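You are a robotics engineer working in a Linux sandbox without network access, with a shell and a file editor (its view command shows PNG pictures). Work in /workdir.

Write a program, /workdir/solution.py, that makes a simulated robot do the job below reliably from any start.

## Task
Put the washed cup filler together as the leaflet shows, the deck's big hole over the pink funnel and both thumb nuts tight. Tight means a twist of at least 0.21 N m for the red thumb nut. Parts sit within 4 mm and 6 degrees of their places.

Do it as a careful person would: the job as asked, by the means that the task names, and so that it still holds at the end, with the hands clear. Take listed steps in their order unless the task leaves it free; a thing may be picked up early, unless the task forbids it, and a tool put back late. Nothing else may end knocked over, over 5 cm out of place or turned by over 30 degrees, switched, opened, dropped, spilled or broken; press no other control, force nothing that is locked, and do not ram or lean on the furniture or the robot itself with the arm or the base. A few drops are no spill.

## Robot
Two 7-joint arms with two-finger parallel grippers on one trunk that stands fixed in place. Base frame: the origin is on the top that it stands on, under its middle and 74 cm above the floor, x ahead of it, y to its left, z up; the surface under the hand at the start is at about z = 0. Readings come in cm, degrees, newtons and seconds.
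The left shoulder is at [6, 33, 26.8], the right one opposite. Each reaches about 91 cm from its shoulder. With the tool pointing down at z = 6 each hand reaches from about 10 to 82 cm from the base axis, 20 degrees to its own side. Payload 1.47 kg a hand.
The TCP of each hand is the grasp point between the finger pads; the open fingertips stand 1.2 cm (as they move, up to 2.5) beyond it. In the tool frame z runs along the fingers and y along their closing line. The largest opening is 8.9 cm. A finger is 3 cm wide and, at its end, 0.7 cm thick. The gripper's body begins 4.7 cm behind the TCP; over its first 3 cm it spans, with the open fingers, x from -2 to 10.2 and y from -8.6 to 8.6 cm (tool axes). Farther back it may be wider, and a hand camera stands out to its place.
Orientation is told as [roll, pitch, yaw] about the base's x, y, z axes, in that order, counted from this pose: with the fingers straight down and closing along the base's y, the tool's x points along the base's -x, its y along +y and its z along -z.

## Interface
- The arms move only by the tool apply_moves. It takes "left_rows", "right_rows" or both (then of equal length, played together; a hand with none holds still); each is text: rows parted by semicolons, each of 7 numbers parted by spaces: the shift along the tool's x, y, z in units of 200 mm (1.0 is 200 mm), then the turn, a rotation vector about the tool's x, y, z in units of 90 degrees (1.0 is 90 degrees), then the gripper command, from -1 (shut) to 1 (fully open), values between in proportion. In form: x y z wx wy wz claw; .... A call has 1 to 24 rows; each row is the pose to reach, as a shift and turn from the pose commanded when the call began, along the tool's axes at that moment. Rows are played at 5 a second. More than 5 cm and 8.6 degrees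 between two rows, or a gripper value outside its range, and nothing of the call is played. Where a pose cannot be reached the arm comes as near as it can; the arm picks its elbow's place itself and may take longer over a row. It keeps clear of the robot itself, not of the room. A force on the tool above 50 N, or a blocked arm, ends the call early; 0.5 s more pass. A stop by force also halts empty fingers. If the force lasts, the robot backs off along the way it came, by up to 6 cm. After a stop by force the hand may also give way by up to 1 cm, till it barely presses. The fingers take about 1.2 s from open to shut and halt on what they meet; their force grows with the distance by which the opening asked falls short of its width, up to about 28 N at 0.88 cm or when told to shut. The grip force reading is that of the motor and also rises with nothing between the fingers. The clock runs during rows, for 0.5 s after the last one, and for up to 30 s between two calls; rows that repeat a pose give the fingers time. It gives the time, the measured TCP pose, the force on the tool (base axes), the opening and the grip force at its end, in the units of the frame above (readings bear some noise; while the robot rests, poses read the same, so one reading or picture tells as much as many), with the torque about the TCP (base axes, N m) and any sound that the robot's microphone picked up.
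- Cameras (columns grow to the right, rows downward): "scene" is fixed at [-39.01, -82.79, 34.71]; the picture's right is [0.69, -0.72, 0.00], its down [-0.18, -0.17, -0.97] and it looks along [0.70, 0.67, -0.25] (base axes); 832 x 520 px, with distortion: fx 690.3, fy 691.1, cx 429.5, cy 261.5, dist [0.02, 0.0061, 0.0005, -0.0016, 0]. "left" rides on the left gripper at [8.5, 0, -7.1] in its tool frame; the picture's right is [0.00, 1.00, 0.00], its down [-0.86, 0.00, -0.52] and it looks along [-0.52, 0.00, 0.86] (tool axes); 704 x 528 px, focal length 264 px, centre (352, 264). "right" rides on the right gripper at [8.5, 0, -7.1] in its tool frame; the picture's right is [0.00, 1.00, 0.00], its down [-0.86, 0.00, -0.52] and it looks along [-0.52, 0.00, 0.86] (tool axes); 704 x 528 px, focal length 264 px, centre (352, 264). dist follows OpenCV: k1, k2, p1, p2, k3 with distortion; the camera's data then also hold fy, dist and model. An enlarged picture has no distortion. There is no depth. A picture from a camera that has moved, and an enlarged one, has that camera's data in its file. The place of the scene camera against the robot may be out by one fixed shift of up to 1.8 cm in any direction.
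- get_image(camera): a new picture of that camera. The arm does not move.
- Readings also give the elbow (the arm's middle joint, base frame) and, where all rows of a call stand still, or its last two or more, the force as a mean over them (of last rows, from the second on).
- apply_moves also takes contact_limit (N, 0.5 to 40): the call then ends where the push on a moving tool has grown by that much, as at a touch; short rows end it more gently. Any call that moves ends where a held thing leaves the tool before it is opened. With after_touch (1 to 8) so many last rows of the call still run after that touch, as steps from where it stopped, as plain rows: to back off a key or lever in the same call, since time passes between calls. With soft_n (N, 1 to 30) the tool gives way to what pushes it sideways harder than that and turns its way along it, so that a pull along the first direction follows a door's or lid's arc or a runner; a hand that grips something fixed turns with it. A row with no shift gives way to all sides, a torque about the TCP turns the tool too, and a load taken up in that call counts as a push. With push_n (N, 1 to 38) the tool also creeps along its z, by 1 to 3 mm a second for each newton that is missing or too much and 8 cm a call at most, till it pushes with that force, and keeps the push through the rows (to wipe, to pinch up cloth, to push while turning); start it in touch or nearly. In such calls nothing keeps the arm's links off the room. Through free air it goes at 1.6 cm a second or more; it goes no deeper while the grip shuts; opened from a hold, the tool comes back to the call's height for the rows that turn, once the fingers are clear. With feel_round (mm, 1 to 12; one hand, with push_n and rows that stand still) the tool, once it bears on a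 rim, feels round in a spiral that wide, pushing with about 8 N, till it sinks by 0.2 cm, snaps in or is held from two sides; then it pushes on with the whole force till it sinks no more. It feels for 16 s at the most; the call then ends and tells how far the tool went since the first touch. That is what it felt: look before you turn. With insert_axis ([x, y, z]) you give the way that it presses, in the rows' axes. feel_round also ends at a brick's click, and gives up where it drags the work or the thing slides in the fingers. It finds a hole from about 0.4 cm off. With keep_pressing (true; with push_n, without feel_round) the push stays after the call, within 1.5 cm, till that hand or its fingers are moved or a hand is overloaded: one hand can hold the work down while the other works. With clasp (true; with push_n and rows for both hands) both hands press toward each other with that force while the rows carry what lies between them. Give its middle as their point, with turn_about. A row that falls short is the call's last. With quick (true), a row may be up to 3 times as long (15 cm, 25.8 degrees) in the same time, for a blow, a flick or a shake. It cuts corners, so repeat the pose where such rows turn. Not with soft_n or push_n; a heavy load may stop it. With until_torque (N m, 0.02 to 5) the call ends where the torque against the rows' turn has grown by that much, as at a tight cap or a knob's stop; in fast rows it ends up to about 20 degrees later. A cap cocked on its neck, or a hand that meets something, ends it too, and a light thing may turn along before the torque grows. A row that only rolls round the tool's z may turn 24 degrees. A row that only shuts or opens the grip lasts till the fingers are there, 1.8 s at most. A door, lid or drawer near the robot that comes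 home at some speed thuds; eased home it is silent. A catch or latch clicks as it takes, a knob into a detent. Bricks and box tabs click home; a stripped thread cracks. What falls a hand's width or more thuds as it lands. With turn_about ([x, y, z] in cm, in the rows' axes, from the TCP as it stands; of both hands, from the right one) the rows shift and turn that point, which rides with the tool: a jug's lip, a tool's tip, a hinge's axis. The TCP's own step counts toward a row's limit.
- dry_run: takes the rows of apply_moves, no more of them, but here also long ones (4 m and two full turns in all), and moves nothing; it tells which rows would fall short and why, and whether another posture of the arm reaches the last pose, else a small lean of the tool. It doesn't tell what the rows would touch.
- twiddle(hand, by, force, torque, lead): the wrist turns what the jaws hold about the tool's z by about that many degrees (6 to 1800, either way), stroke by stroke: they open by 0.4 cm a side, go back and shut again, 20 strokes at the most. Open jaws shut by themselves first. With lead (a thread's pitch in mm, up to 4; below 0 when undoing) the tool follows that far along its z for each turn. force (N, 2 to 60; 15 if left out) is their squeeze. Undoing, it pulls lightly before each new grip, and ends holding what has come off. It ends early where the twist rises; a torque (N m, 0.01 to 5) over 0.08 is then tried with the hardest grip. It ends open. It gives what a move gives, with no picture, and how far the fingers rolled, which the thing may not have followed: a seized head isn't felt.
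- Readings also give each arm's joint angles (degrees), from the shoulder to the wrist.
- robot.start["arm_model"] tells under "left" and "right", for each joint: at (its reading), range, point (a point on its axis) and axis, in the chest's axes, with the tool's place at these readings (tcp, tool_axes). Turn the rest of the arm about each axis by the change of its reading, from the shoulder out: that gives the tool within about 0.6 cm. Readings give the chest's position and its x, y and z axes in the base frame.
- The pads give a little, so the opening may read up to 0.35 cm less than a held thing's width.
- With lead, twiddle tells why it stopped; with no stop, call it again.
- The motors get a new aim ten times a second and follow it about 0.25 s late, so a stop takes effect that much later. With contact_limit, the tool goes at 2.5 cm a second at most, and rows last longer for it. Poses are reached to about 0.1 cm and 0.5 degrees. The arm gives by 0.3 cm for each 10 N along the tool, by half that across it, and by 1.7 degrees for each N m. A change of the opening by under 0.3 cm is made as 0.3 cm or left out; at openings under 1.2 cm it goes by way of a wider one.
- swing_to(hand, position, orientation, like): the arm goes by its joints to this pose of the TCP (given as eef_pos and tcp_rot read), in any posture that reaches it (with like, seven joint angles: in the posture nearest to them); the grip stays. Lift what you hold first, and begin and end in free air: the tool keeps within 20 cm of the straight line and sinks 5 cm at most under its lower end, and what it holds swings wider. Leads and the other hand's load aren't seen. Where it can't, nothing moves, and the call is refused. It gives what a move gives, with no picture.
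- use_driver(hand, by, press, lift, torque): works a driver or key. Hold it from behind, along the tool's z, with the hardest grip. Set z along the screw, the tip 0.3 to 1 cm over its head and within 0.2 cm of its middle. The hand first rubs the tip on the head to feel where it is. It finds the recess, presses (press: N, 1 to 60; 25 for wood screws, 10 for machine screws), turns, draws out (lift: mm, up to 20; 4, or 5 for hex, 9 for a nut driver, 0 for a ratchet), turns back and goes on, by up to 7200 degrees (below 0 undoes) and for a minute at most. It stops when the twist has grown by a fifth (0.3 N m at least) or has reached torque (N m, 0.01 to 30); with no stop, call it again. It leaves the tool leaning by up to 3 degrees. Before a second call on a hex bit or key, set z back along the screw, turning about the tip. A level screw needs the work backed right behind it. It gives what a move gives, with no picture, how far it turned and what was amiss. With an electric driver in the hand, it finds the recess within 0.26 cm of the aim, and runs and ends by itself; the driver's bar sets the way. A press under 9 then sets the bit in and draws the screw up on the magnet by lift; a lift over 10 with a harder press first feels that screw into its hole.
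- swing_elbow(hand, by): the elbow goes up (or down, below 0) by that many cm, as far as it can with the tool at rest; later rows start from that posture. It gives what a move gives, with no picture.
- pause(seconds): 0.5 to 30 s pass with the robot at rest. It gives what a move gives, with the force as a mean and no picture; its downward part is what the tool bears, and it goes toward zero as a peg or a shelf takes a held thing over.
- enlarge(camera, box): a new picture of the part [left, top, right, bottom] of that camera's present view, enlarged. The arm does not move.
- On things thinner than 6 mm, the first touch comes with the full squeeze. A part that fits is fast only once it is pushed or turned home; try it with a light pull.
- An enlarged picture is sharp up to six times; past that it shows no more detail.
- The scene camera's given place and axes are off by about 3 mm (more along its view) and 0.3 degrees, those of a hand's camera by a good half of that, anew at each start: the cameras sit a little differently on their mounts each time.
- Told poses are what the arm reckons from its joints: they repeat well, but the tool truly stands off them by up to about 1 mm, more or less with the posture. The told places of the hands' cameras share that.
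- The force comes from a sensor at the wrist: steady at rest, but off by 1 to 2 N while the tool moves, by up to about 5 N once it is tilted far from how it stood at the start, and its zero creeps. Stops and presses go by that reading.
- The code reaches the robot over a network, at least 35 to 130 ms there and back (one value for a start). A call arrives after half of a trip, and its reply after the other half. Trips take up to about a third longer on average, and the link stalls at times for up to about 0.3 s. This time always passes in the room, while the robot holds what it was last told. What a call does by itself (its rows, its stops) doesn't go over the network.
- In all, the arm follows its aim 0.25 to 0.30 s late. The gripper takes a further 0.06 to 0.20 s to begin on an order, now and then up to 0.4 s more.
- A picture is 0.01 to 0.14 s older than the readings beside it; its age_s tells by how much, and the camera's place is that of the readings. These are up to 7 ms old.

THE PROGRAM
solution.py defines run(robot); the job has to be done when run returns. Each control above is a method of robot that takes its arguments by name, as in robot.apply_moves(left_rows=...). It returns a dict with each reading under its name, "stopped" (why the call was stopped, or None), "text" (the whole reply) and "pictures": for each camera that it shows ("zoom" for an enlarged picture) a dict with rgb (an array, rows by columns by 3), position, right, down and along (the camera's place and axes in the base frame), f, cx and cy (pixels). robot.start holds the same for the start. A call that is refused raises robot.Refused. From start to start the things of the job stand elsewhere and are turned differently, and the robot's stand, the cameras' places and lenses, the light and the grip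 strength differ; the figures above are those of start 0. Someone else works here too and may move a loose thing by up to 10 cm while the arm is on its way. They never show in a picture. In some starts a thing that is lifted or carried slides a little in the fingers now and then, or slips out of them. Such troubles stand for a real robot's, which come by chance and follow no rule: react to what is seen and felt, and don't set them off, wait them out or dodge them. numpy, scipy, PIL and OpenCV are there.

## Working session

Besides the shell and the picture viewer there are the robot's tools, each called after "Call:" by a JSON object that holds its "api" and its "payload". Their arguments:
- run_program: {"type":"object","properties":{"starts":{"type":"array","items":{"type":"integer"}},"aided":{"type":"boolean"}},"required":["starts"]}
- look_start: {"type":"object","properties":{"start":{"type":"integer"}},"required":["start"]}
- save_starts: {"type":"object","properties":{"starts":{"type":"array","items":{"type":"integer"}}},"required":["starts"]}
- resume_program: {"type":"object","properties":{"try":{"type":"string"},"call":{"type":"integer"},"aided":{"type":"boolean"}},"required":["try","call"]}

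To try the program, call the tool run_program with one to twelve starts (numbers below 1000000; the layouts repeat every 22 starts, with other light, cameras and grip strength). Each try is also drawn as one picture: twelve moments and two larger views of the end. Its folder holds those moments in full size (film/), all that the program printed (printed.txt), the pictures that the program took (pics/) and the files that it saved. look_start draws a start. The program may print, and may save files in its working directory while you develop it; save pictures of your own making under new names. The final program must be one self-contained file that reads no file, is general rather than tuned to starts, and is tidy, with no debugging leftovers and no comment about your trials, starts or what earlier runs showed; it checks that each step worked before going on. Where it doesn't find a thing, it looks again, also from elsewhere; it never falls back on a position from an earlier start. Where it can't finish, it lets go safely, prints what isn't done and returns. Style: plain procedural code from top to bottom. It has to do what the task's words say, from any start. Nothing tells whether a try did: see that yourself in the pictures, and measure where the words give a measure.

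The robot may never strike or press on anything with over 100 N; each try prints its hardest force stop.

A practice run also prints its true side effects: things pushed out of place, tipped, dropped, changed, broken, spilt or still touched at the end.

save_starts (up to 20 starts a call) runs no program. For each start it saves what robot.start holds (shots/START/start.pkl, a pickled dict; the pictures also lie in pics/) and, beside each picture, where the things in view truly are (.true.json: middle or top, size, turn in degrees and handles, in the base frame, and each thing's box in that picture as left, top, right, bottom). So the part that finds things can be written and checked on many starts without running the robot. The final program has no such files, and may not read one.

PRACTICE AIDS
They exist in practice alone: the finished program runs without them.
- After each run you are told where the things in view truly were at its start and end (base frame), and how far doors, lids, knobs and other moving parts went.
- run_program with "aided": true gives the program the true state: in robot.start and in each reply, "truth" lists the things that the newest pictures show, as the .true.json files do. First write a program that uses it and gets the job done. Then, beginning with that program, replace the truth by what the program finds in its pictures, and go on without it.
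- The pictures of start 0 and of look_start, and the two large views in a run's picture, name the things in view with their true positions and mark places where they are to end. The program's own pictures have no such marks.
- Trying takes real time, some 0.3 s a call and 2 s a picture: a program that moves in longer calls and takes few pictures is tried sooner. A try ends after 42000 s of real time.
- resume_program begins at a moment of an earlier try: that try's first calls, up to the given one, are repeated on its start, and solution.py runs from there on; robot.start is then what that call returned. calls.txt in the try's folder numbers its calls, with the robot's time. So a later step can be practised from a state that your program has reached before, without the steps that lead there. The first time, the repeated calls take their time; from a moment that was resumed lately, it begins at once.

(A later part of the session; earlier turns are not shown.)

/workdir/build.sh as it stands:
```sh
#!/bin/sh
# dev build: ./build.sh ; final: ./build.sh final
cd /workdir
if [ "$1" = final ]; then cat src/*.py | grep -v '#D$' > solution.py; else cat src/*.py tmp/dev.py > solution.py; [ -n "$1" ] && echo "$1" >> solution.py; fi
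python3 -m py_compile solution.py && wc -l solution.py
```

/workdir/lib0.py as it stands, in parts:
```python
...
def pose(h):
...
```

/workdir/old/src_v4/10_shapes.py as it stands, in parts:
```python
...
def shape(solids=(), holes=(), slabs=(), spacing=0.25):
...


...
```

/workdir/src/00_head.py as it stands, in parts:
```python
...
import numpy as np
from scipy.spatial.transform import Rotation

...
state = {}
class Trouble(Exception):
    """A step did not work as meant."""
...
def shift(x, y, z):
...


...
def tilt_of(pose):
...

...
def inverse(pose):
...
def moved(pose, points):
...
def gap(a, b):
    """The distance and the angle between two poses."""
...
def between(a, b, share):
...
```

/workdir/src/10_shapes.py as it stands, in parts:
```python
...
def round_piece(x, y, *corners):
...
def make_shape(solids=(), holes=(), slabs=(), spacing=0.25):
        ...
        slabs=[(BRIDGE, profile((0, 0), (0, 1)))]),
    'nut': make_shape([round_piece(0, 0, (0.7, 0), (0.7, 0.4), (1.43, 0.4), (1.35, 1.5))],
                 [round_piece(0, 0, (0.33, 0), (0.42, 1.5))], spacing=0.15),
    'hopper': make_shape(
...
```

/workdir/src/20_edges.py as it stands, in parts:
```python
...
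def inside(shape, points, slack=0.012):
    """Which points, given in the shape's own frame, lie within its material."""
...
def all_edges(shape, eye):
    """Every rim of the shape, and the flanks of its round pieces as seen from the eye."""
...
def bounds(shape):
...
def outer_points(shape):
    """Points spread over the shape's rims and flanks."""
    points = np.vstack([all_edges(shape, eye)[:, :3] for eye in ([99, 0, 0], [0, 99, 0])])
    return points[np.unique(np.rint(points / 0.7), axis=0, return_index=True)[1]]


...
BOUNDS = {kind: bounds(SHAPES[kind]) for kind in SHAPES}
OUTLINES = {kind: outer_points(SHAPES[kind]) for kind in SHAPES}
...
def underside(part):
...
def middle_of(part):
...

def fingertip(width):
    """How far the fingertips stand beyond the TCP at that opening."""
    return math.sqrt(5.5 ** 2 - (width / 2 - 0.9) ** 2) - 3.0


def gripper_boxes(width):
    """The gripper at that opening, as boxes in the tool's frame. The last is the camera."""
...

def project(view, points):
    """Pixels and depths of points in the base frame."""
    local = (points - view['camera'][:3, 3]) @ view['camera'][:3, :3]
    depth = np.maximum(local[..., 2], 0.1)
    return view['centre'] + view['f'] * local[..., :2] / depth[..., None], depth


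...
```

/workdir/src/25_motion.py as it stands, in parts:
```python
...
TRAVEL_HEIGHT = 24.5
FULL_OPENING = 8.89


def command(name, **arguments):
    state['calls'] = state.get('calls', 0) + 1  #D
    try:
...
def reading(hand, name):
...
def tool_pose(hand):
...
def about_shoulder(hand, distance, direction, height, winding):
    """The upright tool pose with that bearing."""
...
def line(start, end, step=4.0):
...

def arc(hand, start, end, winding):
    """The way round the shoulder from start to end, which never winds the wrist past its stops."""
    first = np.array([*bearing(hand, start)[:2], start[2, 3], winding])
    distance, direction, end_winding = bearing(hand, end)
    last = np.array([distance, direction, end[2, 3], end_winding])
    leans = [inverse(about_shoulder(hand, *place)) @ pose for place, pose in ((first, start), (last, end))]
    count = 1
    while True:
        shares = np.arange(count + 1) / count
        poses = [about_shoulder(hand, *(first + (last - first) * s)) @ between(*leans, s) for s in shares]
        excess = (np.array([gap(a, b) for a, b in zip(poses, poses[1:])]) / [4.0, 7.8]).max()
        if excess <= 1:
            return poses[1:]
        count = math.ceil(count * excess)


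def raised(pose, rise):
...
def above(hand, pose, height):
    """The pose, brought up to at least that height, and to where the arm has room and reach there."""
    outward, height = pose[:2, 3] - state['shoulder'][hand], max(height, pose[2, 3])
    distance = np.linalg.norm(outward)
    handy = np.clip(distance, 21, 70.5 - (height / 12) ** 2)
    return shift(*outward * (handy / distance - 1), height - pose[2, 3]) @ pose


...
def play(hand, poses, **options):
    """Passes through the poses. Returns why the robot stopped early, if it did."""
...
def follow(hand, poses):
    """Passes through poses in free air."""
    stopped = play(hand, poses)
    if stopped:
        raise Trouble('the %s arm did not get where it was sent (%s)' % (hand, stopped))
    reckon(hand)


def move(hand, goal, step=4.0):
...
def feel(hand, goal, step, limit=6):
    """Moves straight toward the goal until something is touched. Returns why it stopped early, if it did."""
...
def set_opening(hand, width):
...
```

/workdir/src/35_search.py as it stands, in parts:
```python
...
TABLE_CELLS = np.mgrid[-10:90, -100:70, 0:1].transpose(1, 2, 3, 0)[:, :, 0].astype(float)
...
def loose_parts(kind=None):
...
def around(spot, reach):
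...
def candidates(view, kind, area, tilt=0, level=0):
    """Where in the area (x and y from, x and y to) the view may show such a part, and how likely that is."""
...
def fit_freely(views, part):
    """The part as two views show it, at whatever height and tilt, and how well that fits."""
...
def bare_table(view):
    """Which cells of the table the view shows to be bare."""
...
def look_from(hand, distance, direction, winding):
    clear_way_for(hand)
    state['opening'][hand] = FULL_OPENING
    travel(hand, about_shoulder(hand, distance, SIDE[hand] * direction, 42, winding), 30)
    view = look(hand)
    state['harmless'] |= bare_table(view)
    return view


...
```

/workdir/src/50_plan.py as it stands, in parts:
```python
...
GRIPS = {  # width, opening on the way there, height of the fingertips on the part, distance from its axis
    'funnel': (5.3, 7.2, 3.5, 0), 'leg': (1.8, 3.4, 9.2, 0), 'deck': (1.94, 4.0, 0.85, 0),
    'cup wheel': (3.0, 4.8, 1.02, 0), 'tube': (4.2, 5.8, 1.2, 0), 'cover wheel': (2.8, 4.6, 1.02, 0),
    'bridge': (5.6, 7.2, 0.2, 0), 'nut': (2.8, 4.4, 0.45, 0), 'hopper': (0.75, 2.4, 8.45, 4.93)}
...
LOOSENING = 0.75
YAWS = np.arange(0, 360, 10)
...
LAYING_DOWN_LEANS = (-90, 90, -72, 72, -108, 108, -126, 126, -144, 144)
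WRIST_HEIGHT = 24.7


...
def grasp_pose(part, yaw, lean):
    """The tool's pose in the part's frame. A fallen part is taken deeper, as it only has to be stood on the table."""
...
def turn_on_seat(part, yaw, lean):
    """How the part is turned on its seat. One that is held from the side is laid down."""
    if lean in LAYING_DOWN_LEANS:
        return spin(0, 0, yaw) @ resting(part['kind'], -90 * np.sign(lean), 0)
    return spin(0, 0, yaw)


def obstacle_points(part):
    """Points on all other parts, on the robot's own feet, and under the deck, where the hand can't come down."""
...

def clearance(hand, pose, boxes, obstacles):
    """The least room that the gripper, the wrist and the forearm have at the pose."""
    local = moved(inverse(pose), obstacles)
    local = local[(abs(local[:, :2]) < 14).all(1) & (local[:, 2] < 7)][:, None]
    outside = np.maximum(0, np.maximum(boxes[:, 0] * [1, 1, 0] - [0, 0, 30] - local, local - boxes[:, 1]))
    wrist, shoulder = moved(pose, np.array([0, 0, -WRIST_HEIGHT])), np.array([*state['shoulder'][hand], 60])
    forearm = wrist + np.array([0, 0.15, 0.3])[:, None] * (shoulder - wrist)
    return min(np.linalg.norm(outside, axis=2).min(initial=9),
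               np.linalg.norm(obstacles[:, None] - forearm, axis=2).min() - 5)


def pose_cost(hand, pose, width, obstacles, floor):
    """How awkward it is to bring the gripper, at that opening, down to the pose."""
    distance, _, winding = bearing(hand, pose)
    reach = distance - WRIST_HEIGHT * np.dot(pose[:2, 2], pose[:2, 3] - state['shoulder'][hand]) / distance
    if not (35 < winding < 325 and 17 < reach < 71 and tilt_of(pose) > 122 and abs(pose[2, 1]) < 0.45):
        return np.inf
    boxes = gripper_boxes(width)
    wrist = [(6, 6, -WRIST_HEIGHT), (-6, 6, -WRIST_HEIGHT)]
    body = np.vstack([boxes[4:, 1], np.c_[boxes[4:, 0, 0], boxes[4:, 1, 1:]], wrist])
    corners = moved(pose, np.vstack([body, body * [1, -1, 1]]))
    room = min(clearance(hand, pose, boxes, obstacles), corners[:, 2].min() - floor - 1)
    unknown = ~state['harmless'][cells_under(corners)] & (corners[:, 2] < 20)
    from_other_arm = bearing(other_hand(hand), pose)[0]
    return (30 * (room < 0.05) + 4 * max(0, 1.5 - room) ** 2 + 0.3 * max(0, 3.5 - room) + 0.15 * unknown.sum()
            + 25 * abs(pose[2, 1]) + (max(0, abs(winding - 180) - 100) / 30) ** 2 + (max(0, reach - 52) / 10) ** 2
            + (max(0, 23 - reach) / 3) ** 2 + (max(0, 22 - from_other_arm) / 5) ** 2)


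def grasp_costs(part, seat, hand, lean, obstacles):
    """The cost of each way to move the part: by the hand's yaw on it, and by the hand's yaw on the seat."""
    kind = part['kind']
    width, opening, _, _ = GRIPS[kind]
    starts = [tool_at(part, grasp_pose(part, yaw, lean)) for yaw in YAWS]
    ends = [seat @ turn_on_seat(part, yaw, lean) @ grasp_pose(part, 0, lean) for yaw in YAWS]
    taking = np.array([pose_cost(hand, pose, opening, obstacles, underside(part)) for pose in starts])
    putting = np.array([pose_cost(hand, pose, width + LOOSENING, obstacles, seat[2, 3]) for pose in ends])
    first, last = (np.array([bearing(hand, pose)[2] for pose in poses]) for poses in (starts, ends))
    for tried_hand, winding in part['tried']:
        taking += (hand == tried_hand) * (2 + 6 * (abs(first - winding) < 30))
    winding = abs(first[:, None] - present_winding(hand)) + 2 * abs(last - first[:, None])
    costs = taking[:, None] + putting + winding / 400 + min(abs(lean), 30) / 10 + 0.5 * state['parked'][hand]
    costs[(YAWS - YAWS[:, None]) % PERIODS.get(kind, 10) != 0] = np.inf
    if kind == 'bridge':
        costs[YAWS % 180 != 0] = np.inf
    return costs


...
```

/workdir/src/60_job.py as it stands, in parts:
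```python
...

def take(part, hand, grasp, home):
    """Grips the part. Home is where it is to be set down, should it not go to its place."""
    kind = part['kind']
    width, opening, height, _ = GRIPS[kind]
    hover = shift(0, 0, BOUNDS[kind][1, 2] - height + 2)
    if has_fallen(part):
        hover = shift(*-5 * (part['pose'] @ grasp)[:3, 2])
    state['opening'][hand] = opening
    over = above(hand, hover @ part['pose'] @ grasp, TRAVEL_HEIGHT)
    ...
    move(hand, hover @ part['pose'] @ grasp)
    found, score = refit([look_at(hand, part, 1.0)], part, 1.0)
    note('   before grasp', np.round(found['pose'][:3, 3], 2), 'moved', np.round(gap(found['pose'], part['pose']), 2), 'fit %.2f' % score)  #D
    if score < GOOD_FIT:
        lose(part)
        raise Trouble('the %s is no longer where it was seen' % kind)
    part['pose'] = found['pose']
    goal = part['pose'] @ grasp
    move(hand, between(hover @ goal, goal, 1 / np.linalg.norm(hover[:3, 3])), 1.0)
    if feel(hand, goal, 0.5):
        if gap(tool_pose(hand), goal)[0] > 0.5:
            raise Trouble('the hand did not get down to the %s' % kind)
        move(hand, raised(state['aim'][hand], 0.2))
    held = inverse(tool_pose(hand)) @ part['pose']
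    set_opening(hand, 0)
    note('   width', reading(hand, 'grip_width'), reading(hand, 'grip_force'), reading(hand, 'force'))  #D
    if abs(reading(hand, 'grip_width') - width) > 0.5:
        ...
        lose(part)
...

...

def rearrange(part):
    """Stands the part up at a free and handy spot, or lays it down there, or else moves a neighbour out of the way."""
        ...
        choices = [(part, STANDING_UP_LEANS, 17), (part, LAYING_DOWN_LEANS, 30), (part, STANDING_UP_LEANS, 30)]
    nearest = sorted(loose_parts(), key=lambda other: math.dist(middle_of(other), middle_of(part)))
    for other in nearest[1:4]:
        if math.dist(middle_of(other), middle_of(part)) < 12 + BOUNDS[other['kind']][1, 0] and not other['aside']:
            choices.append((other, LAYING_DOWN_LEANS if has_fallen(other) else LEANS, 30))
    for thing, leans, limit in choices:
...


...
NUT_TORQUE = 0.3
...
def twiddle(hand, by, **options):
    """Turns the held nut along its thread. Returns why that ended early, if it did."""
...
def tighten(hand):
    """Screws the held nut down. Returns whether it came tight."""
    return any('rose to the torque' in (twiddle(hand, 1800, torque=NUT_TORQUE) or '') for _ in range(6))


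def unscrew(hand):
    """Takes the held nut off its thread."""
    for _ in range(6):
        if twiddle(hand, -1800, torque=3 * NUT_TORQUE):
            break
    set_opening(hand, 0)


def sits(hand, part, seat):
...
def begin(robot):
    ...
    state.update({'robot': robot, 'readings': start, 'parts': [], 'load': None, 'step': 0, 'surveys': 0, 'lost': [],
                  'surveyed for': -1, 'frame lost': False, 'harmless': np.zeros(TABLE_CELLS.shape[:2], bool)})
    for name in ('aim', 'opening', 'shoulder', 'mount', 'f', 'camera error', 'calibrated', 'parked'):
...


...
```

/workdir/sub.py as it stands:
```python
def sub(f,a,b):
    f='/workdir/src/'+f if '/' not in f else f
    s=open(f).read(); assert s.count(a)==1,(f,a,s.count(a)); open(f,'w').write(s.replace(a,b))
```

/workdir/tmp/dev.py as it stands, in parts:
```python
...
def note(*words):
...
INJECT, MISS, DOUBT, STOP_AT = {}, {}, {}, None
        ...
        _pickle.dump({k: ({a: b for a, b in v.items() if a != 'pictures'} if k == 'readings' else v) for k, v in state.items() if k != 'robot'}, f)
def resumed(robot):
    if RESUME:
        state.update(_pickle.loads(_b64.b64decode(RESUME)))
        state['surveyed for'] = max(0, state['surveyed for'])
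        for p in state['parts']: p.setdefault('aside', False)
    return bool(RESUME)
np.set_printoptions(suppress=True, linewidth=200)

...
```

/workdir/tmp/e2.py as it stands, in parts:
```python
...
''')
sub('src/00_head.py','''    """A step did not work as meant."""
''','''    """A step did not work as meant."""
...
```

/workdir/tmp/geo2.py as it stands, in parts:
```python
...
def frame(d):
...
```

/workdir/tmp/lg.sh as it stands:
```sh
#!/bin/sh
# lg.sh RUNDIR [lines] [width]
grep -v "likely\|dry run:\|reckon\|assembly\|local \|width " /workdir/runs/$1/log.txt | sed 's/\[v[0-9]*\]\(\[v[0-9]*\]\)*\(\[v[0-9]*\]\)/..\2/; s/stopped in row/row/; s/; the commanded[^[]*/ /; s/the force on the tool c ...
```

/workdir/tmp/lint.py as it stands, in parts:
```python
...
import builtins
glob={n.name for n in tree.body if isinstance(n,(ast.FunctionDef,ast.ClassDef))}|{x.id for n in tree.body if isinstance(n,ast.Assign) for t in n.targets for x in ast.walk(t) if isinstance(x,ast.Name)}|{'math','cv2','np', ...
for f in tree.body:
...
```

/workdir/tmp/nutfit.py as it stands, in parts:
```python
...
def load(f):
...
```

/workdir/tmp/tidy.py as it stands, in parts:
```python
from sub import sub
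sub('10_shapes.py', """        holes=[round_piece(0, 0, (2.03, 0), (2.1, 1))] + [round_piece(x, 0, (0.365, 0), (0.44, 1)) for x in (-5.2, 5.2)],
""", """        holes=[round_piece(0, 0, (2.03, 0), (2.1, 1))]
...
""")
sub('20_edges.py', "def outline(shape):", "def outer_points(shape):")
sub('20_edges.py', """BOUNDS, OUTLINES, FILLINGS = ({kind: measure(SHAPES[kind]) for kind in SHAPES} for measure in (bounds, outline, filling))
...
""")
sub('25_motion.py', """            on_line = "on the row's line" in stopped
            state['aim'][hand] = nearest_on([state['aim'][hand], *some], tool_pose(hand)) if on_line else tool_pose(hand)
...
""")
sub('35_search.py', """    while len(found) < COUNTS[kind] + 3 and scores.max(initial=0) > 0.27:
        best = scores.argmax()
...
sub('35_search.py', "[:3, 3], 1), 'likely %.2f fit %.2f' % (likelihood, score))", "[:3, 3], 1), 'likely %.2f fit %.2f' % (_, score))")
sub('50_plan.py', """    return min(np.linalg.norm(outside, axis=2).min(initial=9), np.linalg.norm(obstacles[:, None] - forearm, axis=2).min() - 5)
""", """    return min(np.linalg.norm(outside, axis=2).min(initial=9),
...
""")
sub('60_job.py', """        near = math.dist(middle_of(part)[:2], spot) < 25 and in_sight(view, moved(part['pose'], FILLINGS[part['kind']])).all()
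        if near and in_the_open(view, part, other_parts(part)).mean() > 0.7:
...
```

View /workdir/tmp/m.png

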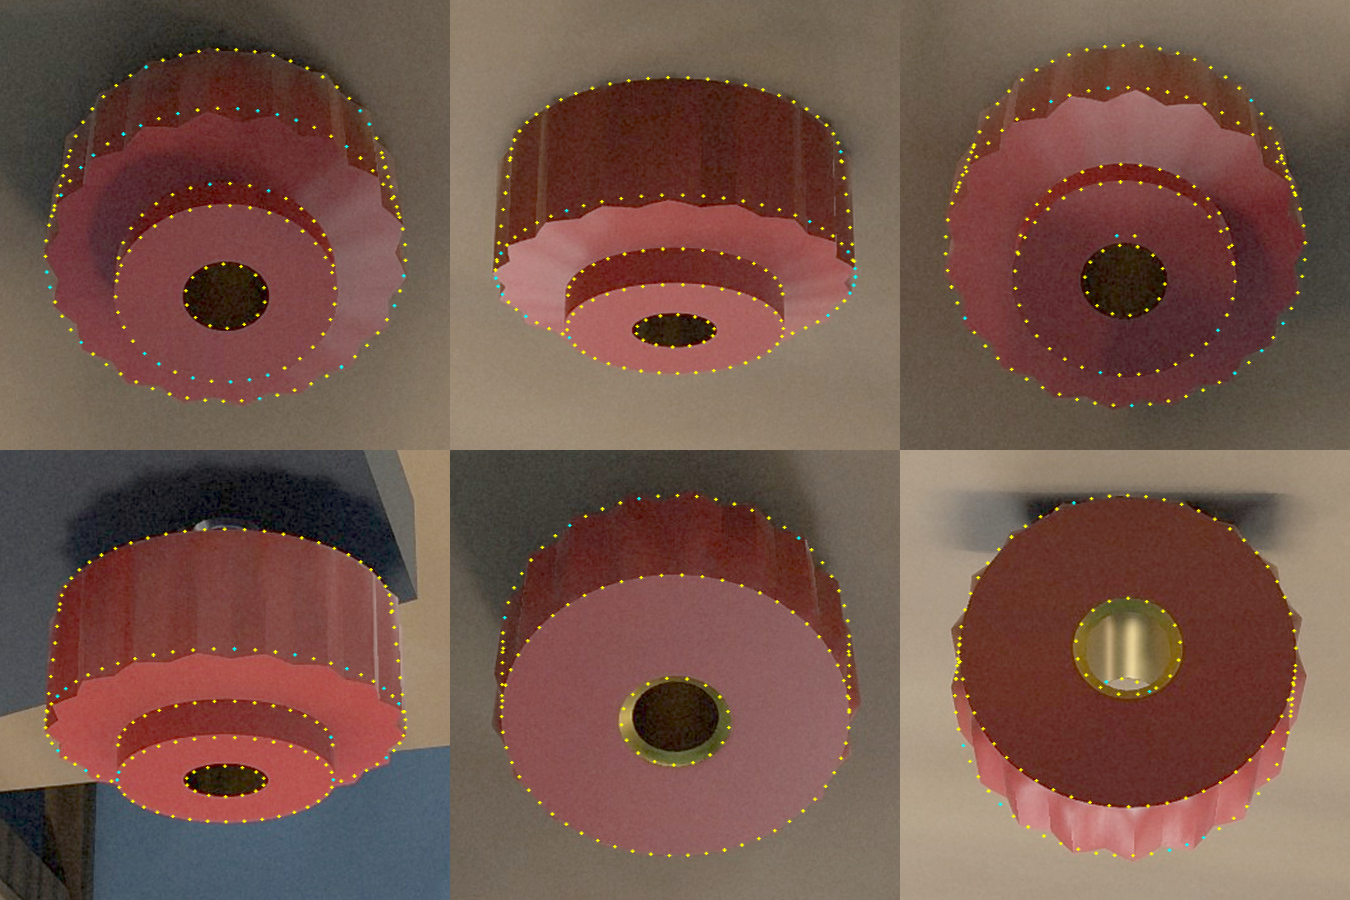

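```bash
cd /workdir && cat > tmp/e1.py <<'EOF'
from sub import sub
sub('10_shapes.py', """(0.7, 0), (0.7, 0.4), (1.43, 0.4), (1.35, 1.5))],
                 [round_piece(0, 0, (0.33, 0), (0.42, 1.5))], spacing=0.15),""", """(0.85, 0), (0.85, 0.3), (1.43, 0.41), (1.35, 1.5))],
        [round_piece(0, 0, (0.31, 0), (0.42, 1.5))], spacing=0.15),""")
sub('10_shapes.py', "'nut': make_shape([round_piece", "'nut': make_shape(\n        [round_piece")
# denser outer points
sub('20_edges.py', '''    """Points spread over the shape's rims and flanks."""
    points = np.vstack([all_edges(shape, eye)[:, :3] for eye in ([99, 0, 0], [0, 99, 0])])
''', '''    """Points spread over the shape's rims, flanks and upper faces."""
    points = np.vstack([all_edges(shape, eye)[:, :3] for eye in ([99, 0, 0], [0, 99, 0])])
    (x0, y0, _), (x1, y1, _) = bounds(shape)
    grid = np.mgrid[x0:x1:0.9, y0:y1:0.9, 0.55:1:0.2].reshape(3, -1).T
    points = np.vstack([points, grid[inside(shape, grid) & ~inside(shape, grid + [0, 0, 0.2])]])
''')
sub('20_edges.py', '''def project(view, points):''', '''def hand_corners(width):
    """The outer corners of the gripper's upper part at that opening, and of the wrist, in the tool's frame."""
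    boxes = gripper_boxes(width)[4:]
    wrist = [(6, 6, -WRIST_HEIGHT), (-6, 6, -WRIST_HEIGHT)]
    corners = np.vstack([boxes[:, 1], np.c_[boxes[:, 0, 0], boxes[:, 1, 1:]], wrist])
    return np.vstack([corners, corners * [1, -1, 1]])


def project(view, points):''')
sub('20_edges.py', '''def fingertip(width):''', '''FULL_OPENING = 8.89
WRIST_HEIGHT = 24.7


def fingertip(width):''')
sub('25_motion.py', "FULL_OPENING = 8.89\n", "")
sub('50_plan.py', "WRIST_HEIGHT = 24.7\n", "DRAG = 2.0\n")
sub('25_motion.py', '''def arc(hand, start, end, winding):''', '''def wall_room(pose):
    """How far the hand at that pose keeps from the wall behind the table's far edge."""
    return state['far edge'] + 1 - moved(pose, hand_corners(4))[:, 0].max()


def off_the_wall(pose):
    return shift(min(0, wall_room(pose)), 0, 0) @ pose


def arc(hand, start, end, winding):''')
sub('25_motion.py', "poses = [about_shoulder(hand, *(first + (last - first) * s)) @ between(*leans, s) for s in shares]", "poses = [off_the_wall(about_shoulder(hand, *(first + (last - first) * s)) @ between(*leans, s)) for s in shares]")
sub('25_motion.py', "    return shift(*outward * (handy / distance - 1), height - pose[2, 3]) @ pose", "    return off_the_wall(shift(*outward * (handy / distance - 1), height - pose[2, 3]) @ pose)")
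sub('25_motion.py', '''    """Passes through poses in free air."""
    stopped = play(hand, poses)
''', '''    """Passes through poses in free air. Backs off from anything that blocks the way."""
    way = [state['aim'][hand], *poses]
    stopped = play(hand, poses)
    if stopped and 'blocked' in stopped:
        reached = np.argmin([sum(gap(pose, tool_pose(hand))) for pose in way])
        play(hand, line(state['aim'][hand], way[max(0, reached - 1)], 1))
''')
sub('35_search.py', '''    state['harmless'] |= bare_table(view)
''', '''    bare = bare_table(view)
    state['harmless'] |= bare
    state['far edge'] = TABLE_CELLS[bare.sum(1) > 14, 0, 0].max(initial=state['far edge'])
''')
sub('60_job.py', """'surveyed for': -1, 'frame lost': False, 'harmless': np.zeros(TABLE_CELLS.shape[:2], bool)})""", """'surveyed for': -1, 'frame lost': False, 'far edge': 60,
                  'harmless': np.zeros(TABLE_CELLS.shape[:2], bool)})""")
sub('50_plan.py', '''def pose_cost(hand, pose, width, obstacles, floor):''', '''def pose_cost(hand, pose, width, obstacles, floor, least_room=0.05):''')
sub('50_plan.py', '''    boxes = gripper_boxes(width)
    wrist = [(6, 6, -WRIST_HEIGHT), (-6, 6, -WRIST_HEIGHT)]
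    body = np.vstack([boxes[4:, 1], np.c_[boxes[4:, 0, 0], boxes[4:, 1, 1:]], wrist])
    corners = moved(pose, np.vstack([body, body * [1, -1, 1]]))
    room = min(clearance(hand, pose, boxes, obstacles), corners[:, 2].min() - floor - 1)
''', '''    corners = moved(pose, hand_corners(width))
    room = min(clearance(hand, pose, width, obstacles), corners[:, 2].min() - floor - 1, wall_room(pose))
''')
sub('50_plan.py', "30 * (room < 0.05)", "30 * (room < least_room)")
sub('50_plan.py', '''def clearance(hand, pose, boxes, obstacles):
    """The least room that the gripper, the wrist and the forearm have at the pose."""
    local = moved(inverse(pose), obstacles)
''', '''def clearance(hand, pose, width, obstacles):
    """The least room that the gripper at that opening, the wrist and the forearm have at the pose."""
    boxes, local = gripper_boxes(width), moved(inverse(pose), obstacles)
''')
sub('50_plan.py', '''def grasp_costs(part, seat, hand, lean, obstacles):''', '''def taking_cost(hand, pose, part, obstacles):
    """How awkward it is to take the part at that pose, if need be by first drawing it away from a low neighbour."""
    terms = GRIPS[part['kind']][0] + LOOSENING, obstacles, underside(part), 0.25
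    cost = pose_cost(hand, pose, *terms)
    if 30 < cost < np.inf:
        beside = min(pose_cost(hand, pose @ shift(0, side, 0), *terms) for side in (-DRAG, DRAG))
        cost = min(cost, 6 + max(beside, pose_cost(hand, raised(pose, 1.2), *terms)))
    return cost


def grasp_costs(part, seat, hand, lean, obstacles):''')
sub('50_plan.py', "    taking = np.array([pose_cost(hand, pose, opening, obstacles, underside(part)) for pose in starts])\n", "    taking = np.array([taking_cost(hand, pose, part, obstacles) for pose in starts])\n")
sub('50_plan.py', '''    first, last = (np.array([bearing''', '''    if lean in LAYING_DOWN_LEANS:
        to_stand_up = [grasp_pose(part, 0, 45 * np.sign(lean)), grasp_pose(part, 180, -45 * np.sign(lean))]
        for k, lying in enumerate(seat @ turn_on_seat(part, yaw, lean) for yaw in YAWS):
            putting[k] += min(8, *(pose_cost(hand, lying @ grasp, opening, obstacles, 0) for grasp in to_stand_up)) / 2
    first, last = (np.array([bearing''')
# take
sub('60_job.py', '''def take(part, hand, grasp, home):''', '''def reach_down(hand, part, grasp):
    """Lowers the open fingers round the part. If one meets a low neighbour, they first draw the part away from that."""
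    for last_try in (False, True):
        goal = part['pose'] @ grasp
        if not feel(hand, goal, 0.5):
            return
        short = gap(tool_pose(hand), goal)[0]
        move(hand, raised(state['aim'][hand], 0.2))
        if short < 0.5:
            return
        width, obstacles = state['opening'][hand], obstacle_points(part)
        side = max((0, -DRAG, DRAG), key=lambda side: clearance(hand, goal @ shift(0, side, 0), width, obstacles))
        if last_try or short > 1.4 or clearance(hand, goal, width, obstacles) > 0.8 or not side:
            raise Trouble('the hand did not get down to the %s' % part['kind'])
        start = state['aim'][hand]
        feel(hand, shift(*side * goal[:2, 1], 0) @ start, 0.25, 4)
        part['pose'] = shift(*(state['aim'][hand] - start)[:2, 3], 0) @ part['pose']
        note('   DRAGGED', side, np.round((state['aim'][hand] - start)[:3, 3], 2), 'short', round(short, 2))  #D


def take(part, hand, grasp, home):''')
sub('60_job.py', '''    move(hand, between(hover @ goal, goal, 1 / np.linalg.norm(hover[:3, 3])), 1.0)
    if feel(hand, goal, 0.5):
        if gap(tool_pose(hand), goal)[0] > 0.5:
            raise Trouble('the hand did not get down to the %s' % kind)
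        move(hand, raised(state['aim'][hand], 0.2))
''', '''    if clearance(hand, goal, opening, obstacle_points(part)) < 0.7:
        opening = width + LOOSENING
        set_opening(hand, opening)
        note('   narrow')  #D
    move(hand, between(hover @ goal, goal, 1 / np.linalg.norm(hover[:3, 3])), 1.0)
    reach_down(hand, part, grasp)
''')
sub('60_job.py', '''    nearest = sorted(loose_parts(), key=lambda other: math.dist(middle_of(other), middle_of(part)))
    for other in nearest[1:4]:
        if math.dist(middle_of(other), middle_of(part)) < 12 + BOUNDS[other['kind']][1, 0] and not other['aside']:
''', '''    for other in sorted(loose_parts(), key=lambda other: room_between(other, part))[1:4]:
        if room_between(other, part) < 9 and not other['aside']:
''')
sub('60_job.py', '''def rearrange(part):''', '''def room_between(*two):
    return cdist(*(moved(part['pose'], OUTLINES[part['kind']]) for part in two)).min()


def rearrange(part):''')
sub('00_head.py', "from scipy.spatial.transform", "from scipy.spatial.distance import cdist\nfrom scipy.spatial.transform")
sub('60_job.py', '''    return any('rose to the torque' in (twiddle(hand, 1800, torque=NUT_TORQUE) or '') for _ in range(6))
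''', '''    for _ in range(6):
        stopped = twiddle(hand, 1800, torque=NUT_TORQUE) or ''
        if 'rose to the torque' in stopped or reading(hand, 'grip_width') < 1:
            break
    return 'rose to the torque' in stopped
''')
sub('tmp/dev.py', "        for p in state['parts']: p.setdefault('aside', False)\n", "        for p in state['parts']: p.setdefault('aside', False)\n        if state['far edge'] == 60: state['far edge'] = 69\n")
EOF
PYTHONPATH=. python3 tmp/e1.py && ./build.sh final && python3 tmp/lint.py | head -4; awk 'length>120{print FNR": "length": "$0}' solution.py; ./build.sh; cat resume.sh; cat > tmp/t1.py <<'EOF'
from nutfit import *
print({k:len(v) for k,v in OUTLINES.items()})
state['parts']=[]
import re
log=open('../runs/030_start29/log.txt').read()
for a in (126,226,246,266,292,312,336):
    vs=[load('../runs/030_start29/v%03d.pkl'%n) for n in (a,a+1)]
    spot={126:(45.1,-7.3)}.get(a,(20.25,-5.15)); out=[]
    for tilt in (0,180):
        for _,p in candidates(dict(vs[0]),'nut',around(np.array(spot),2),tilt,0.4)[:1]:
            q,s=fit_freely(vs,p); out.append((tilt,round(tilt_of(q['pose'])),round(q['pose'][2,3],2),round(s,2)))
    print(a,[tuple(map(float,o)) for o in out])
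EOF
cd tmp && python3 t1.py; ls ../runs/030_start27/state*
```

```text
1713 solution.py
unused global run
room_between undefined {'cdist'}
triple blank [] "e hands away, %s.' % trouble)\n"
def spacing []
1830 solution.py
#!/bin/sh
# ./resume.sh runs/NNN_startS CALL
cd /workdir; ./build.sh; echo "RESUME = '$(base64 -w0 $1/state$2.pkl)'" >> solution.py
{'frame': 903, 'funnel': 144, 'leg': 82, 'deck': 433, 'cup wheel': 493, 'tube': 116, 'cover wheel': 499, 'bridge': 176, 'nut': 44, 'hopper': 288}
126 [(0.0, 3.0, 0.02, 0.63), (180.0, 177.0, 1.63, 0.88)]
226 [(0.0, 5.0, -0.18, 0.6), (180.0, 178.0, 1.55, 0.87)]
246 [(0.0, 5.0, -0.14, 0.65), (180.0, 178.0, 1.5, 0.87)]
266 [(0.0, 8.0, -0.38, 0.65), (180.0, 178.0, 1.29, 0.9)]
292 [(0.0, 6.0, -0.19, 0.62), (180.0, 177.0, 1.47, 0.85)]
312 [(0.0, 7.0, -0.18, 0.66), (180.0, 179.0, 1.5, 0.91)]
336 [(0.0, 6.0, -0.22, 0.64), (180.0, 178.0, 1.52, 0.9)]
../runs/030_start27/state0.pkl
../runs/030_start27/state123.pkl
../runs/030_start27/state138.pkl
../runs/030_start27/state167.pkl
../runs/030_start27/state178.pkl
../runs/030_start27/state194.pkl
../runs/030_start27/state209.pkl
../runs/030_start27/state223.pkl
../runs/030_start27/state237.pkl
../runs/030_start27/state267.pkl
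../runs/030_start27/state302.pkl
../runs/030_start27/state307.pkl
../runs/030_start27/state312.pkl
../runs/030_start27/state59.pkl
../runs/030_start27/state72.pkl
../runs/030_start27/state90.pkl
```

```bash
cd /workdir && sed -i "s/{'math','cv2','np','Rotation'}/{'math','cv2','np','Rotation','cdist'}/" tmp/lint.py && ./resume.sh runs/030_start27 167 && echo "STOP_AT=4" >> solution.py
```

```text
1830 solution.py
```

Call:
{"api": "resume_program", "payload": {"try": "030_start27", "call": 167}}

```text
start 27: the program ran to its end; ended at 315 s after 45 calls; force stops 0; side effects: none; picture: runs/031_start27/film.png
truly, at the start (base frame, cm): filler frame middle [29.4, -13.0, 9.9], turned -90.0 degrees; filler funnel middle [46.2, 27.7, 2.6], turned -84.0 degrees; filler leg middle [15.9, 22.8, 7.2], turned -85.0 degrees; filler leg middle [20.3, 23.2, 7.2], turned -85.0 degrees; filler leg middle [24.7, 23.5, 7.2], turned -85.0 degrees; filler deck middle [24.3, 8.5, 1.3], turned -50.0 degrees; cup wheel middle [42.7, 8.5, 1.1], turned -81.0 degrees; portion tube middle [12.7, -17.4, 1.4], turned -98.0 degrees; portion tube middle [20.4, -29.9, 1.4], turned -106.0 degrees; portion tube middle [20.6, -40.2, 1.4], turned -62.0 degrees; portion tube middle [27.7, -27.0, 1.4], turned -90.0 degrees; portion tube middle [27.3, -35.6, 1.4], turned -89.0 degrees; portion tube middle [27.2, -41.8, 1.4], turned -86.0 degrees; cover wheel middle [41.0, -32.6, 1.0], turned -65.0 degrees; hopper bridge middle [17.5, -50.8, 0.5], turned -71.0 degrees; filler hopper middle [40.1, -49.7, 4.9], turned -97.0 degrees
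truly, at the end (base frame, cm): filler frame middle [29.4, -13.0, 9.9], turned -90.0 degrees; filler funnel middle [22.6, -13.0, 9.6], turned -153.0 degrees; filler leg middle [24.6, -7.6, 7.0], turned -72.0 degrees; filler leg middle [34.0, -12.9, 7.0], turned -135.0 degrees; filler leg middle [24.7, -18.4, 7.0], turned 134.0 degrees; filler deck middle [24.3, 8.5, 1.3], turned -50.0 degrees; cup wheel middle [42.7, 8.5, 1.1], turned -81.0 degrees; portion tube middle [12.7, -17.4, 1.4], turned -98.0 degrees; portion tube middle [20.4, -29.9, 1.4], turned -106.0 degrees; portion tube middle [20.6, -40.2, 1.4], turned -62.0 degrees; portion tube middle [27.7, -27.0, 1.4], turned -90.0 degrees; portion tube middle [27.3, -35.6, 1.4], turned -89.0 degrees; portion tube middle [27.2, -41.8, 1.4], turned -86.0 degrees; cover wheel middle [41.0, -32.6, 1.0], turned -65.0 degrees; hopper bridge middle [17.5, -50.8, 0.5], turned -71.0 degrees; filler hopper middle [40.1, -49.7, 4.9], turned -97.0 degrees
```

```bash
cd /workdir && sh tmp/lg.sh 031_start27 60 170 | grep -v "   way\|stray.*fit 0.[0-4]"
```

```text
== 3 leg time 242 calls 167
   spots [array([48., 31.,  0.]), array([57., 23.,  0.]), array([54., 42.,  0.])]
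grasp left cost 16.9 lean -45 pick [ 37. -24.  50.] 136 put [42. -5. 81.] 135 yaw 50 j3 -6.9
[v0]   before grasp [33.48 14.44  0.76] moved [0.08 0.06] fit 0.90
   narrow
   stopped: row 9 (left hand): touch [0.1, 0.0, 0.6] [40.57, 17.89, 3.64]
   DRAGGED 2.0 [-0.88  1.79  0.  ] short 1.06
..[v2]   in hand [-0.21  0.07  0.45] [-0.2  0.1  0.1] fit 0.97 1.75
   stopped: row 13 (left hand): touch [-0.7, 1.2, 0.1] [47.47, 28.6, 7.27]
   set down [48.03 31.   -0.14] 0.4 [-0.7, 1.2, 0.1]
grasp left cost 0.9 lean 0 pick [ 42.  -3. 169.] 180 put [ 55. -70. 170.] 180 yaw 100 j3 -31.3
[v3]   before grasp [48.01 30.7  -0.  ] moved [0.01 0.  ] fit 0.94
..[v5]   in hand [ 0.05  0.09 -0.07] [ 0.3 -0.4  0. ] fit 0.91 1.75
..[v8]   in hand [-0.16  0.03  0.12] [0.1 0.5 0. ] fit 0.93 1.75
[v9]   pressed, left -0.06 [-0.7, 0.8, 2.3] [0.08, -0.03, 0.0]
[v10]   check [-0.01 -0.07  0.  ] [ 0.1  0.  -0. ] fit 0.97
```

```bash
cd /workdir && PYTHONPATH=. python3 - <<'EOF'
from sub import sub
sub('tmp/dev.py', "def resumed(robot):\n", """CHAOS = 0
def resumed(robot):
    if CHAOS:
        r = np.random.default_rng(int(robot.start['pictures']['left']['rgb'].sum()))
        INJECT.update({k: (round(r.uniform(0.1, 1.0), 2), 0) for k in range(17) if r.random() < CHAOS}); note('CHAOS', INJECT)
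""")
EOF
./build.sh "CHAOS=0.55"
```

```text
1835 solution.py
```

Call:
{"api": "run_program", "payload": {"starts": [24,31,33,50]}}

```text
start 24: the program ran to its end; ended at 1724 s after 1288 calls; force stops 0; side effects: none; picture: runs/032_start24/film.png
truly, at the start (base frame, cm): filler frame middle [29.4, -13.0, 9.9], turned -90.0 degrees; filler funnel middle [47.6, 24.3, 2.6], turned -80.0 degrees; filler leg middle [14.0, 23.9, 7.2], turned -99.0 degrees; filler leg middle [18.3, 23.3, 7.2], turned -99.0 degrees; filler leg middle [22.7, 22.6, 7.2], turned -99.0 degrees; filler deck middle [24.3, 8.5, 1.3], turned -50.0 degrees; cup wheel middle [43.0, 9.0, 1.1], turned -78.0 degrees; portion tube middle [13.0, -14.3, 1.4], turned -117.0 degrees; portion tube middle [14.7, -25.4, 1.4], turned -107.0 degrees; portion tube middle [18.7, -41.8, 1.4], turned -58.0 degrees; portion tube middle [22.5, -28.1, 1.4], turned -103.0 degrees; portion tube middle [26.8, -35.8, 1.4], turned -87.0 degrees; portion tube middle [26.0, -42.0, 1.4], turned -84.0 degrees; cover wheel middle [41.0, -32.6, 1.0], turned -65.0 degrees; hopper bridge middle [21.5, -51.5, 0.5], turned -78.0 degrees; filler hopper middle [44.3, -49.8, 4.9], turned -101.0 degrees
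truly, at the end (base frame, cm): filler frame middle [29.4, -13.0, 9.9], turned -90.0 degrees; filler funnel middle [22.5, -13.0, 9.6], turned -155.0 degrees; filler leg middle [24.7, -18.3, 7.0], turned -153.0 degrees; filler leg middle [24.7, -7.6, 7.0], turned -30.0 degrees; filler deck middle [27.8, -12.9, 13.8], turned -90.0 degrees; cup wheel middle [27.8, -12.9, 14.2], turned -90.0 degrees; portion tube middle [22.5, -14.4, 2.4], turned -58.0 degrees; portion tube middle [25.1, -17.3, 14.6], turned -30.0 degrees; portion tube middle [22.6, -12.7, 14.6], turned 144.0 degrees; portion tube middle [25.2, -8.3, 14.6], turned -83.0 degrees; portion tube middle [30.4, -8.3, 14.6], turned 34.0 degrees; portion tube middle [33.0, -13.0, 14.6], turned 17.0 degrees; cover wheel middle [41.0, -32.6, 1.0], turned -65.0 degrees; hopper bridge middle [21.5, -51.5, 0.5], turned -78.0 degrees; filler hopper middle [44.3, -49.8, 4.9], turned -101.0 degrees; red thumb nut middle [37.4, 21.1, 0.8], turned 100.0 degrees
Step 1: injected drop.
Step 2: injected drop.
Step 3: injected drop.
Step 4: injected drop.
Step 5: injected drop.
Step 7: injected drop.
Step 9: injected drop.
Step 10: injected drop.
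Step 11: the hand did not get down to the tube.
Step 11: injected drop.
Step 12: the tube was not found.
Not done. Still to be fitted: tube, cover wheel, bridge, nut, nut, hopper.

start 31: the program ran to its end; ended at 196 s after 151 calls; force stops 0; side effects: none; picture: runs/032_start31/film.png
truly, at the start (base frame, cm): filler frame middle [29.4, -13.0, 9.9], turned -90.0 degrees; filler funnel middle [47.4, 23.7, 2.6], turned -70.0 degrees; filler leg middle [19.7, 24.9, 7.2], turned -83.0 degrees; filler leg middle [24.0, 25.5, 7.2], turned -83.0 degrees; filler leg middle [28.4, 26.0, 7.2], turned -83.0 degrees; filler deck middle [20.7, 8.6, 1.3], turned -28.0 degrees; cup wheel middle [43.0, 9.0, 1.1], turned -78.0 degrees; portion tube middle [11.2, -22.5, 1.4], turned -105.0 degrees; portion tube middle [19.1, -30.6, 1.4], turned -104.0 degrees; portion tube middle [26.6, -27.8, 1.4], turned -100.0 degrees; portion tube middle [25.4, -34.7, 1.4], turned -90.0 degrees; portion tube middle [27.3, -42.6, 1.4], turned -89.0 degrees; cover wheel middle [41.0, -32.6, 1.0], turned -65.0 degrees; hopper bridge middle [22.7, -52.5, 0.5], turned -89.0 degrees; filler hopper middle [45.3, -50.2, 4.9], turned -82.0 degrees; red thumb nut middle [39.1, 21.5, 0.8], turned 95.0 degrees
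truly, at the end (base frame, cm): filler frame middle [29.4, -13.0, 9.9], turned -90.0 degrees; filler funnel middle [48.0, 32.0, 2.6], turned 171.0 degrees; filler leg middle [19.7, 24.9, 7.2], turned -83.0 degrees; filler leg middle [24.0, 25.5, 7.2], turned -83.0 degrees; filler leg middle [28.4, 26.0, 7.2], turned -83.0 degrees; filler deck middle [20.7, 8.6, 1.3], turned -28.0 degrees; cup wheel middle [43.0, 9.0, 1.1], turned -78.0 degrees; portion tube middle [11.2, -22.5, 1.4], turned -105.0 degrees; portion tube middle [19.1, -30.6, 1.4], turned -104.0 degrees; portion tube middle [14.8, -44.4, 1.4], turned -73.0 degrees; portion tube middle [26.6, -27.8, 1.4], turned -100.0 degrees; portion tube middle [25.4, -34.7, 1.4], turned -90.0 degrees; portion tube middle [27.3, -42.6, 1.4], turned -89.0 degrees; cover wheel middle [41.0, -32.6, 1.0], turned -65.0 degrees; hopper bridge middle [22.7, -52.5, 0.5], turned -89.0 degrees; filler hopper middle [45.3, -50.2, 4.9], turned -82.0 degrees
Step 1: injected drop.
Step 1: the left arm did not get where it was sent (out of reach).
Step 1: the left arm did not get where it was sent (out of reach).
Step 1: the left arm did not get where it was sent (out of reach).
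Step 1: the left arm did not get where it was sent (out of reach).
Step 1: the left arm did not get where it was sent (out of reach).
Step 1: the left arm did not get where it was sent (out of reach).
Step 1: the left arm did not get where it was sent (out of reach).
Step 1: the left arm did not get where it was sent (out of reach).
Step 1: the left arm did not get where it was sent (out of reach).
Not done. Still to be fitted: funnel, leg, leg, leg, deck, cup wheel, tube, tube, tube, tube, tube, tube, cover wheel, bridge, nut, nut, hopper.
While taking the hands away, the left arm did not get where it was sent (out of reach).
While taking the hands away, the left arm did not get where it was sent (out of reach).

start 33: the program ran to its end; ended at 500 s after 361 calls; force stops 0; side effects: none; picture: runs/032_start33/film.png
truly, at the start (base frame, cm): filler frame middle [30.8, -12.9, 9.9], turned -90.0 degrees; filler funnel middle [46.6, 22.9, 2.6], turned -91.0 degrees; filler leg middle [15.4, 25.8, 7.2], turned -89.0 degrees; filler leg middle [19.8, 25.9, 7.2], turned -89.0 degrees; filler leg middle [24.2, 26.0, 7.2], turned -89.0 degrees; filler deck middle [24.3, 8.5, 1.3], turned -50.0 degrees; cup wheel middle [43.0, 9.0, 1.1], turned -78.0 degrees; portion tube middle [15.6, -19.6, 1.4], turned -98.0 degrees; portion tube middle [18.2, -31.5, 1.4], turned -86.0 degrees; portion tube middle [13.2, -44.1, 1.4], turned -119.0 degrees; portion tube middle [25.6, -28.3, 1.4], turned -99.0 degrees; portion tube middle [27.3, -34.6, 1.4], turned -88.0 degrees; portion tube middle [23.7, -41.9, 1.4], turned -88.0 degrees; cover wheel middle [41.0, -32.6, 1.0], turned -65.0 degrees; hopper bridge middle [30.5, -51.1, 0.5], turned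 -100.0 degrees; filler hopper middle [47.1, -49.8, 4.9], turned -81.0 degrees
truly, at the end (base frame, cm): filler frame middle [30.8, -12.9, 9.9], turned -90.0 degrees; filler funnel middle [24.1, -13.0, 9.6], turned -151.0 degrees; filler leg middle [26.1, -18.3, 7.0], turned -148.0 degrees; filler leg middle [26.1, -7.6, 7.0], turned -59.0 degrees; filler leg middle [35.4, -12.9, 7.0], turned -171.0 degrees; filler deck middle [29.2, -12.9, 13.8], turned -89.0 degrees; cup wheel middle [29.2, -13.0, 14.2], turned -90.0 degrees; portion tube middle [15.6, -19.6, 1.4], turned -98.0 degrees; portion tube middle [18.2, -31.5, 1.4], turned -86.0 degrees; portion tube middle [13.2, -44.1, 1.4], turned -119.0 degrees; portion tube middle [25.6, -28.3, 1.4], turned -99.0 degrees; portion tube middle [27.3, -34.6, 1.4], turned -88.0 degrees; portion tube middle [23.7, -41.9, 1.4], turned -88.0 degrees; cover wheel middle [41.0, -32.6, 1.0], turned -65.0 degrees; hopper bridge middle [30.5, -51.1, 0.5], turned -100.0 degrees; filler hopper middle [47.1, -49.8, 4.9], turned -81.0 degrees
Step 2: injected drop.
Step 6: the cup wheel is no longer where it was seen.
Step 7: the frame is not where it was seen.
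Step 7: the frame is not where it was seen.
Step 7: the frame is not where it was seen.
Step 7: the frame is not where it was seen.
Step 7: the frame is not where it was seen.
Step 7: the frame is not where it was seen.
Step 7: the frame is not where it was seen.
Step 7: the frame is not where it was seen.
Step 7: the frame is not where it was seen.
Step 7: the frame is not where it was seen.
Not done. Still to be fitted: tube, tube, tube, tube, tube, tube, cover wheel, bridge, nut, nut, hopper.

start 50: the program ran to its end; ended at 504 s after 312 calls; force stops 0; side effects: none; picture: runs/032_start50/film.png
truly, at the start (base frame, cm): filler frame middle [29.4, -33.0, 9.9], turned -90.0 degrees; filler funnel middle [48.8, 4.6, 2.6], turned -70.0 degrees; filler leg middle [13.5, 7.1, 7.2], turned -110.0 degrees; filler leg middle [17.6, 5.6, 7.2], turned -110.0 degrees; filler leg middle [21.8, 4.1, 7.2], turned -110.0 degrees; filler deck middle [21.9, -11.6, 1.3], turned -46.0 degrees; cup wheel middle [43.0, -11.0, 1.1], turned -78.0 degrees; portion tube middle [12.2, -44.0, 1.4], turned -68.0 degrees; portion tube middle [20.6, -49.8, 1.4], turned -72.0 degrees; portion tube middle [14.2, -62.5, 1.4], turned -98.0 degrees; portion tube middle [27.2, -48.0, 1.4], turned -87.0 degrees; portion tube middle [27.7, -54.4, 1.4], turned -90.0 degrees; portion tube middle [26.7, -64.6, 1.4], turned -93.0 degrees; cover wheel middle [41.0, -52.6, 1.0], turned -65.0 degrees; hopper bridge middle [26.3, -71.6, 0.5], turned -94.0 degrees; filler hopper middle [42.4, -69.6, 4.9], turned -98.0 degrees
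truly, at the end (base frame, cm): filler frame middle [29.4, -33.0, 9.9], turned -90.0 degrees; filler funnel middle [21.0, -28.4, 3.2], turned -87.0 degrees; filler leg middle [13.5, 7.1, 7.2], turned -110.0 degrees; filler leg middle [17.6, 5.6, 7.2], turned -110.0 degrees; filler leg middle [21.8, 4.1, 7.2], turned -110.0 degrees; filler deck middle [17.0, -9.0, 1.3], turned -46.0 degrees; cup wheel middle [43.0, -11.0, 1.1], turned -78.0 degrees; portion tube middle [12.2, -44.0, 1.4], turned -68.0 degrees; portion tube middle [20.6, -49.8, 1.4], turned -72.0 degrees; portion tube middle [14.2, -62.5, 1.4], turned -98.0 degrees; portion tube middle [27.2, -48.0, 1.4], turned -87.0 degrees; portion tube middle [27.7, -54.4, 1.4], turned -90.0 degrees; portion tube middle [26.7, -64.6, 1.4], turned -93.0 degrees; cover wheel middle [41.0, -52.6, 1.0], turned -65.0 degrees; hopper bridge middle [26.3, -71.6, 0.5], turned -94.0 degrees; filler hopper middle [42.4, -69.6, 4.9], turned -98.0 degrees
Step 1: injected drop.
Step 1: no way was found to take the funnel.
Step 1: no way was found to take the funnel.
Step 1: no way was found to take the funnel.
Step 1: no way was found to take the funnel.
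Step 1: no way was found to take the funnel.
Step 1: no way was found to take the funnel.
Step 1: no way was found to take the funnel.
Step 1: no way was found to take the funnel.
Step 1: no way was found to take the funnel.
Not done. Still to be fitted: funnel, leg, leg, leg, deck, cup wheel, tube, tube, tube, tube, tube, tube, cover wheel, bridge, nut, nut, hopper.
```

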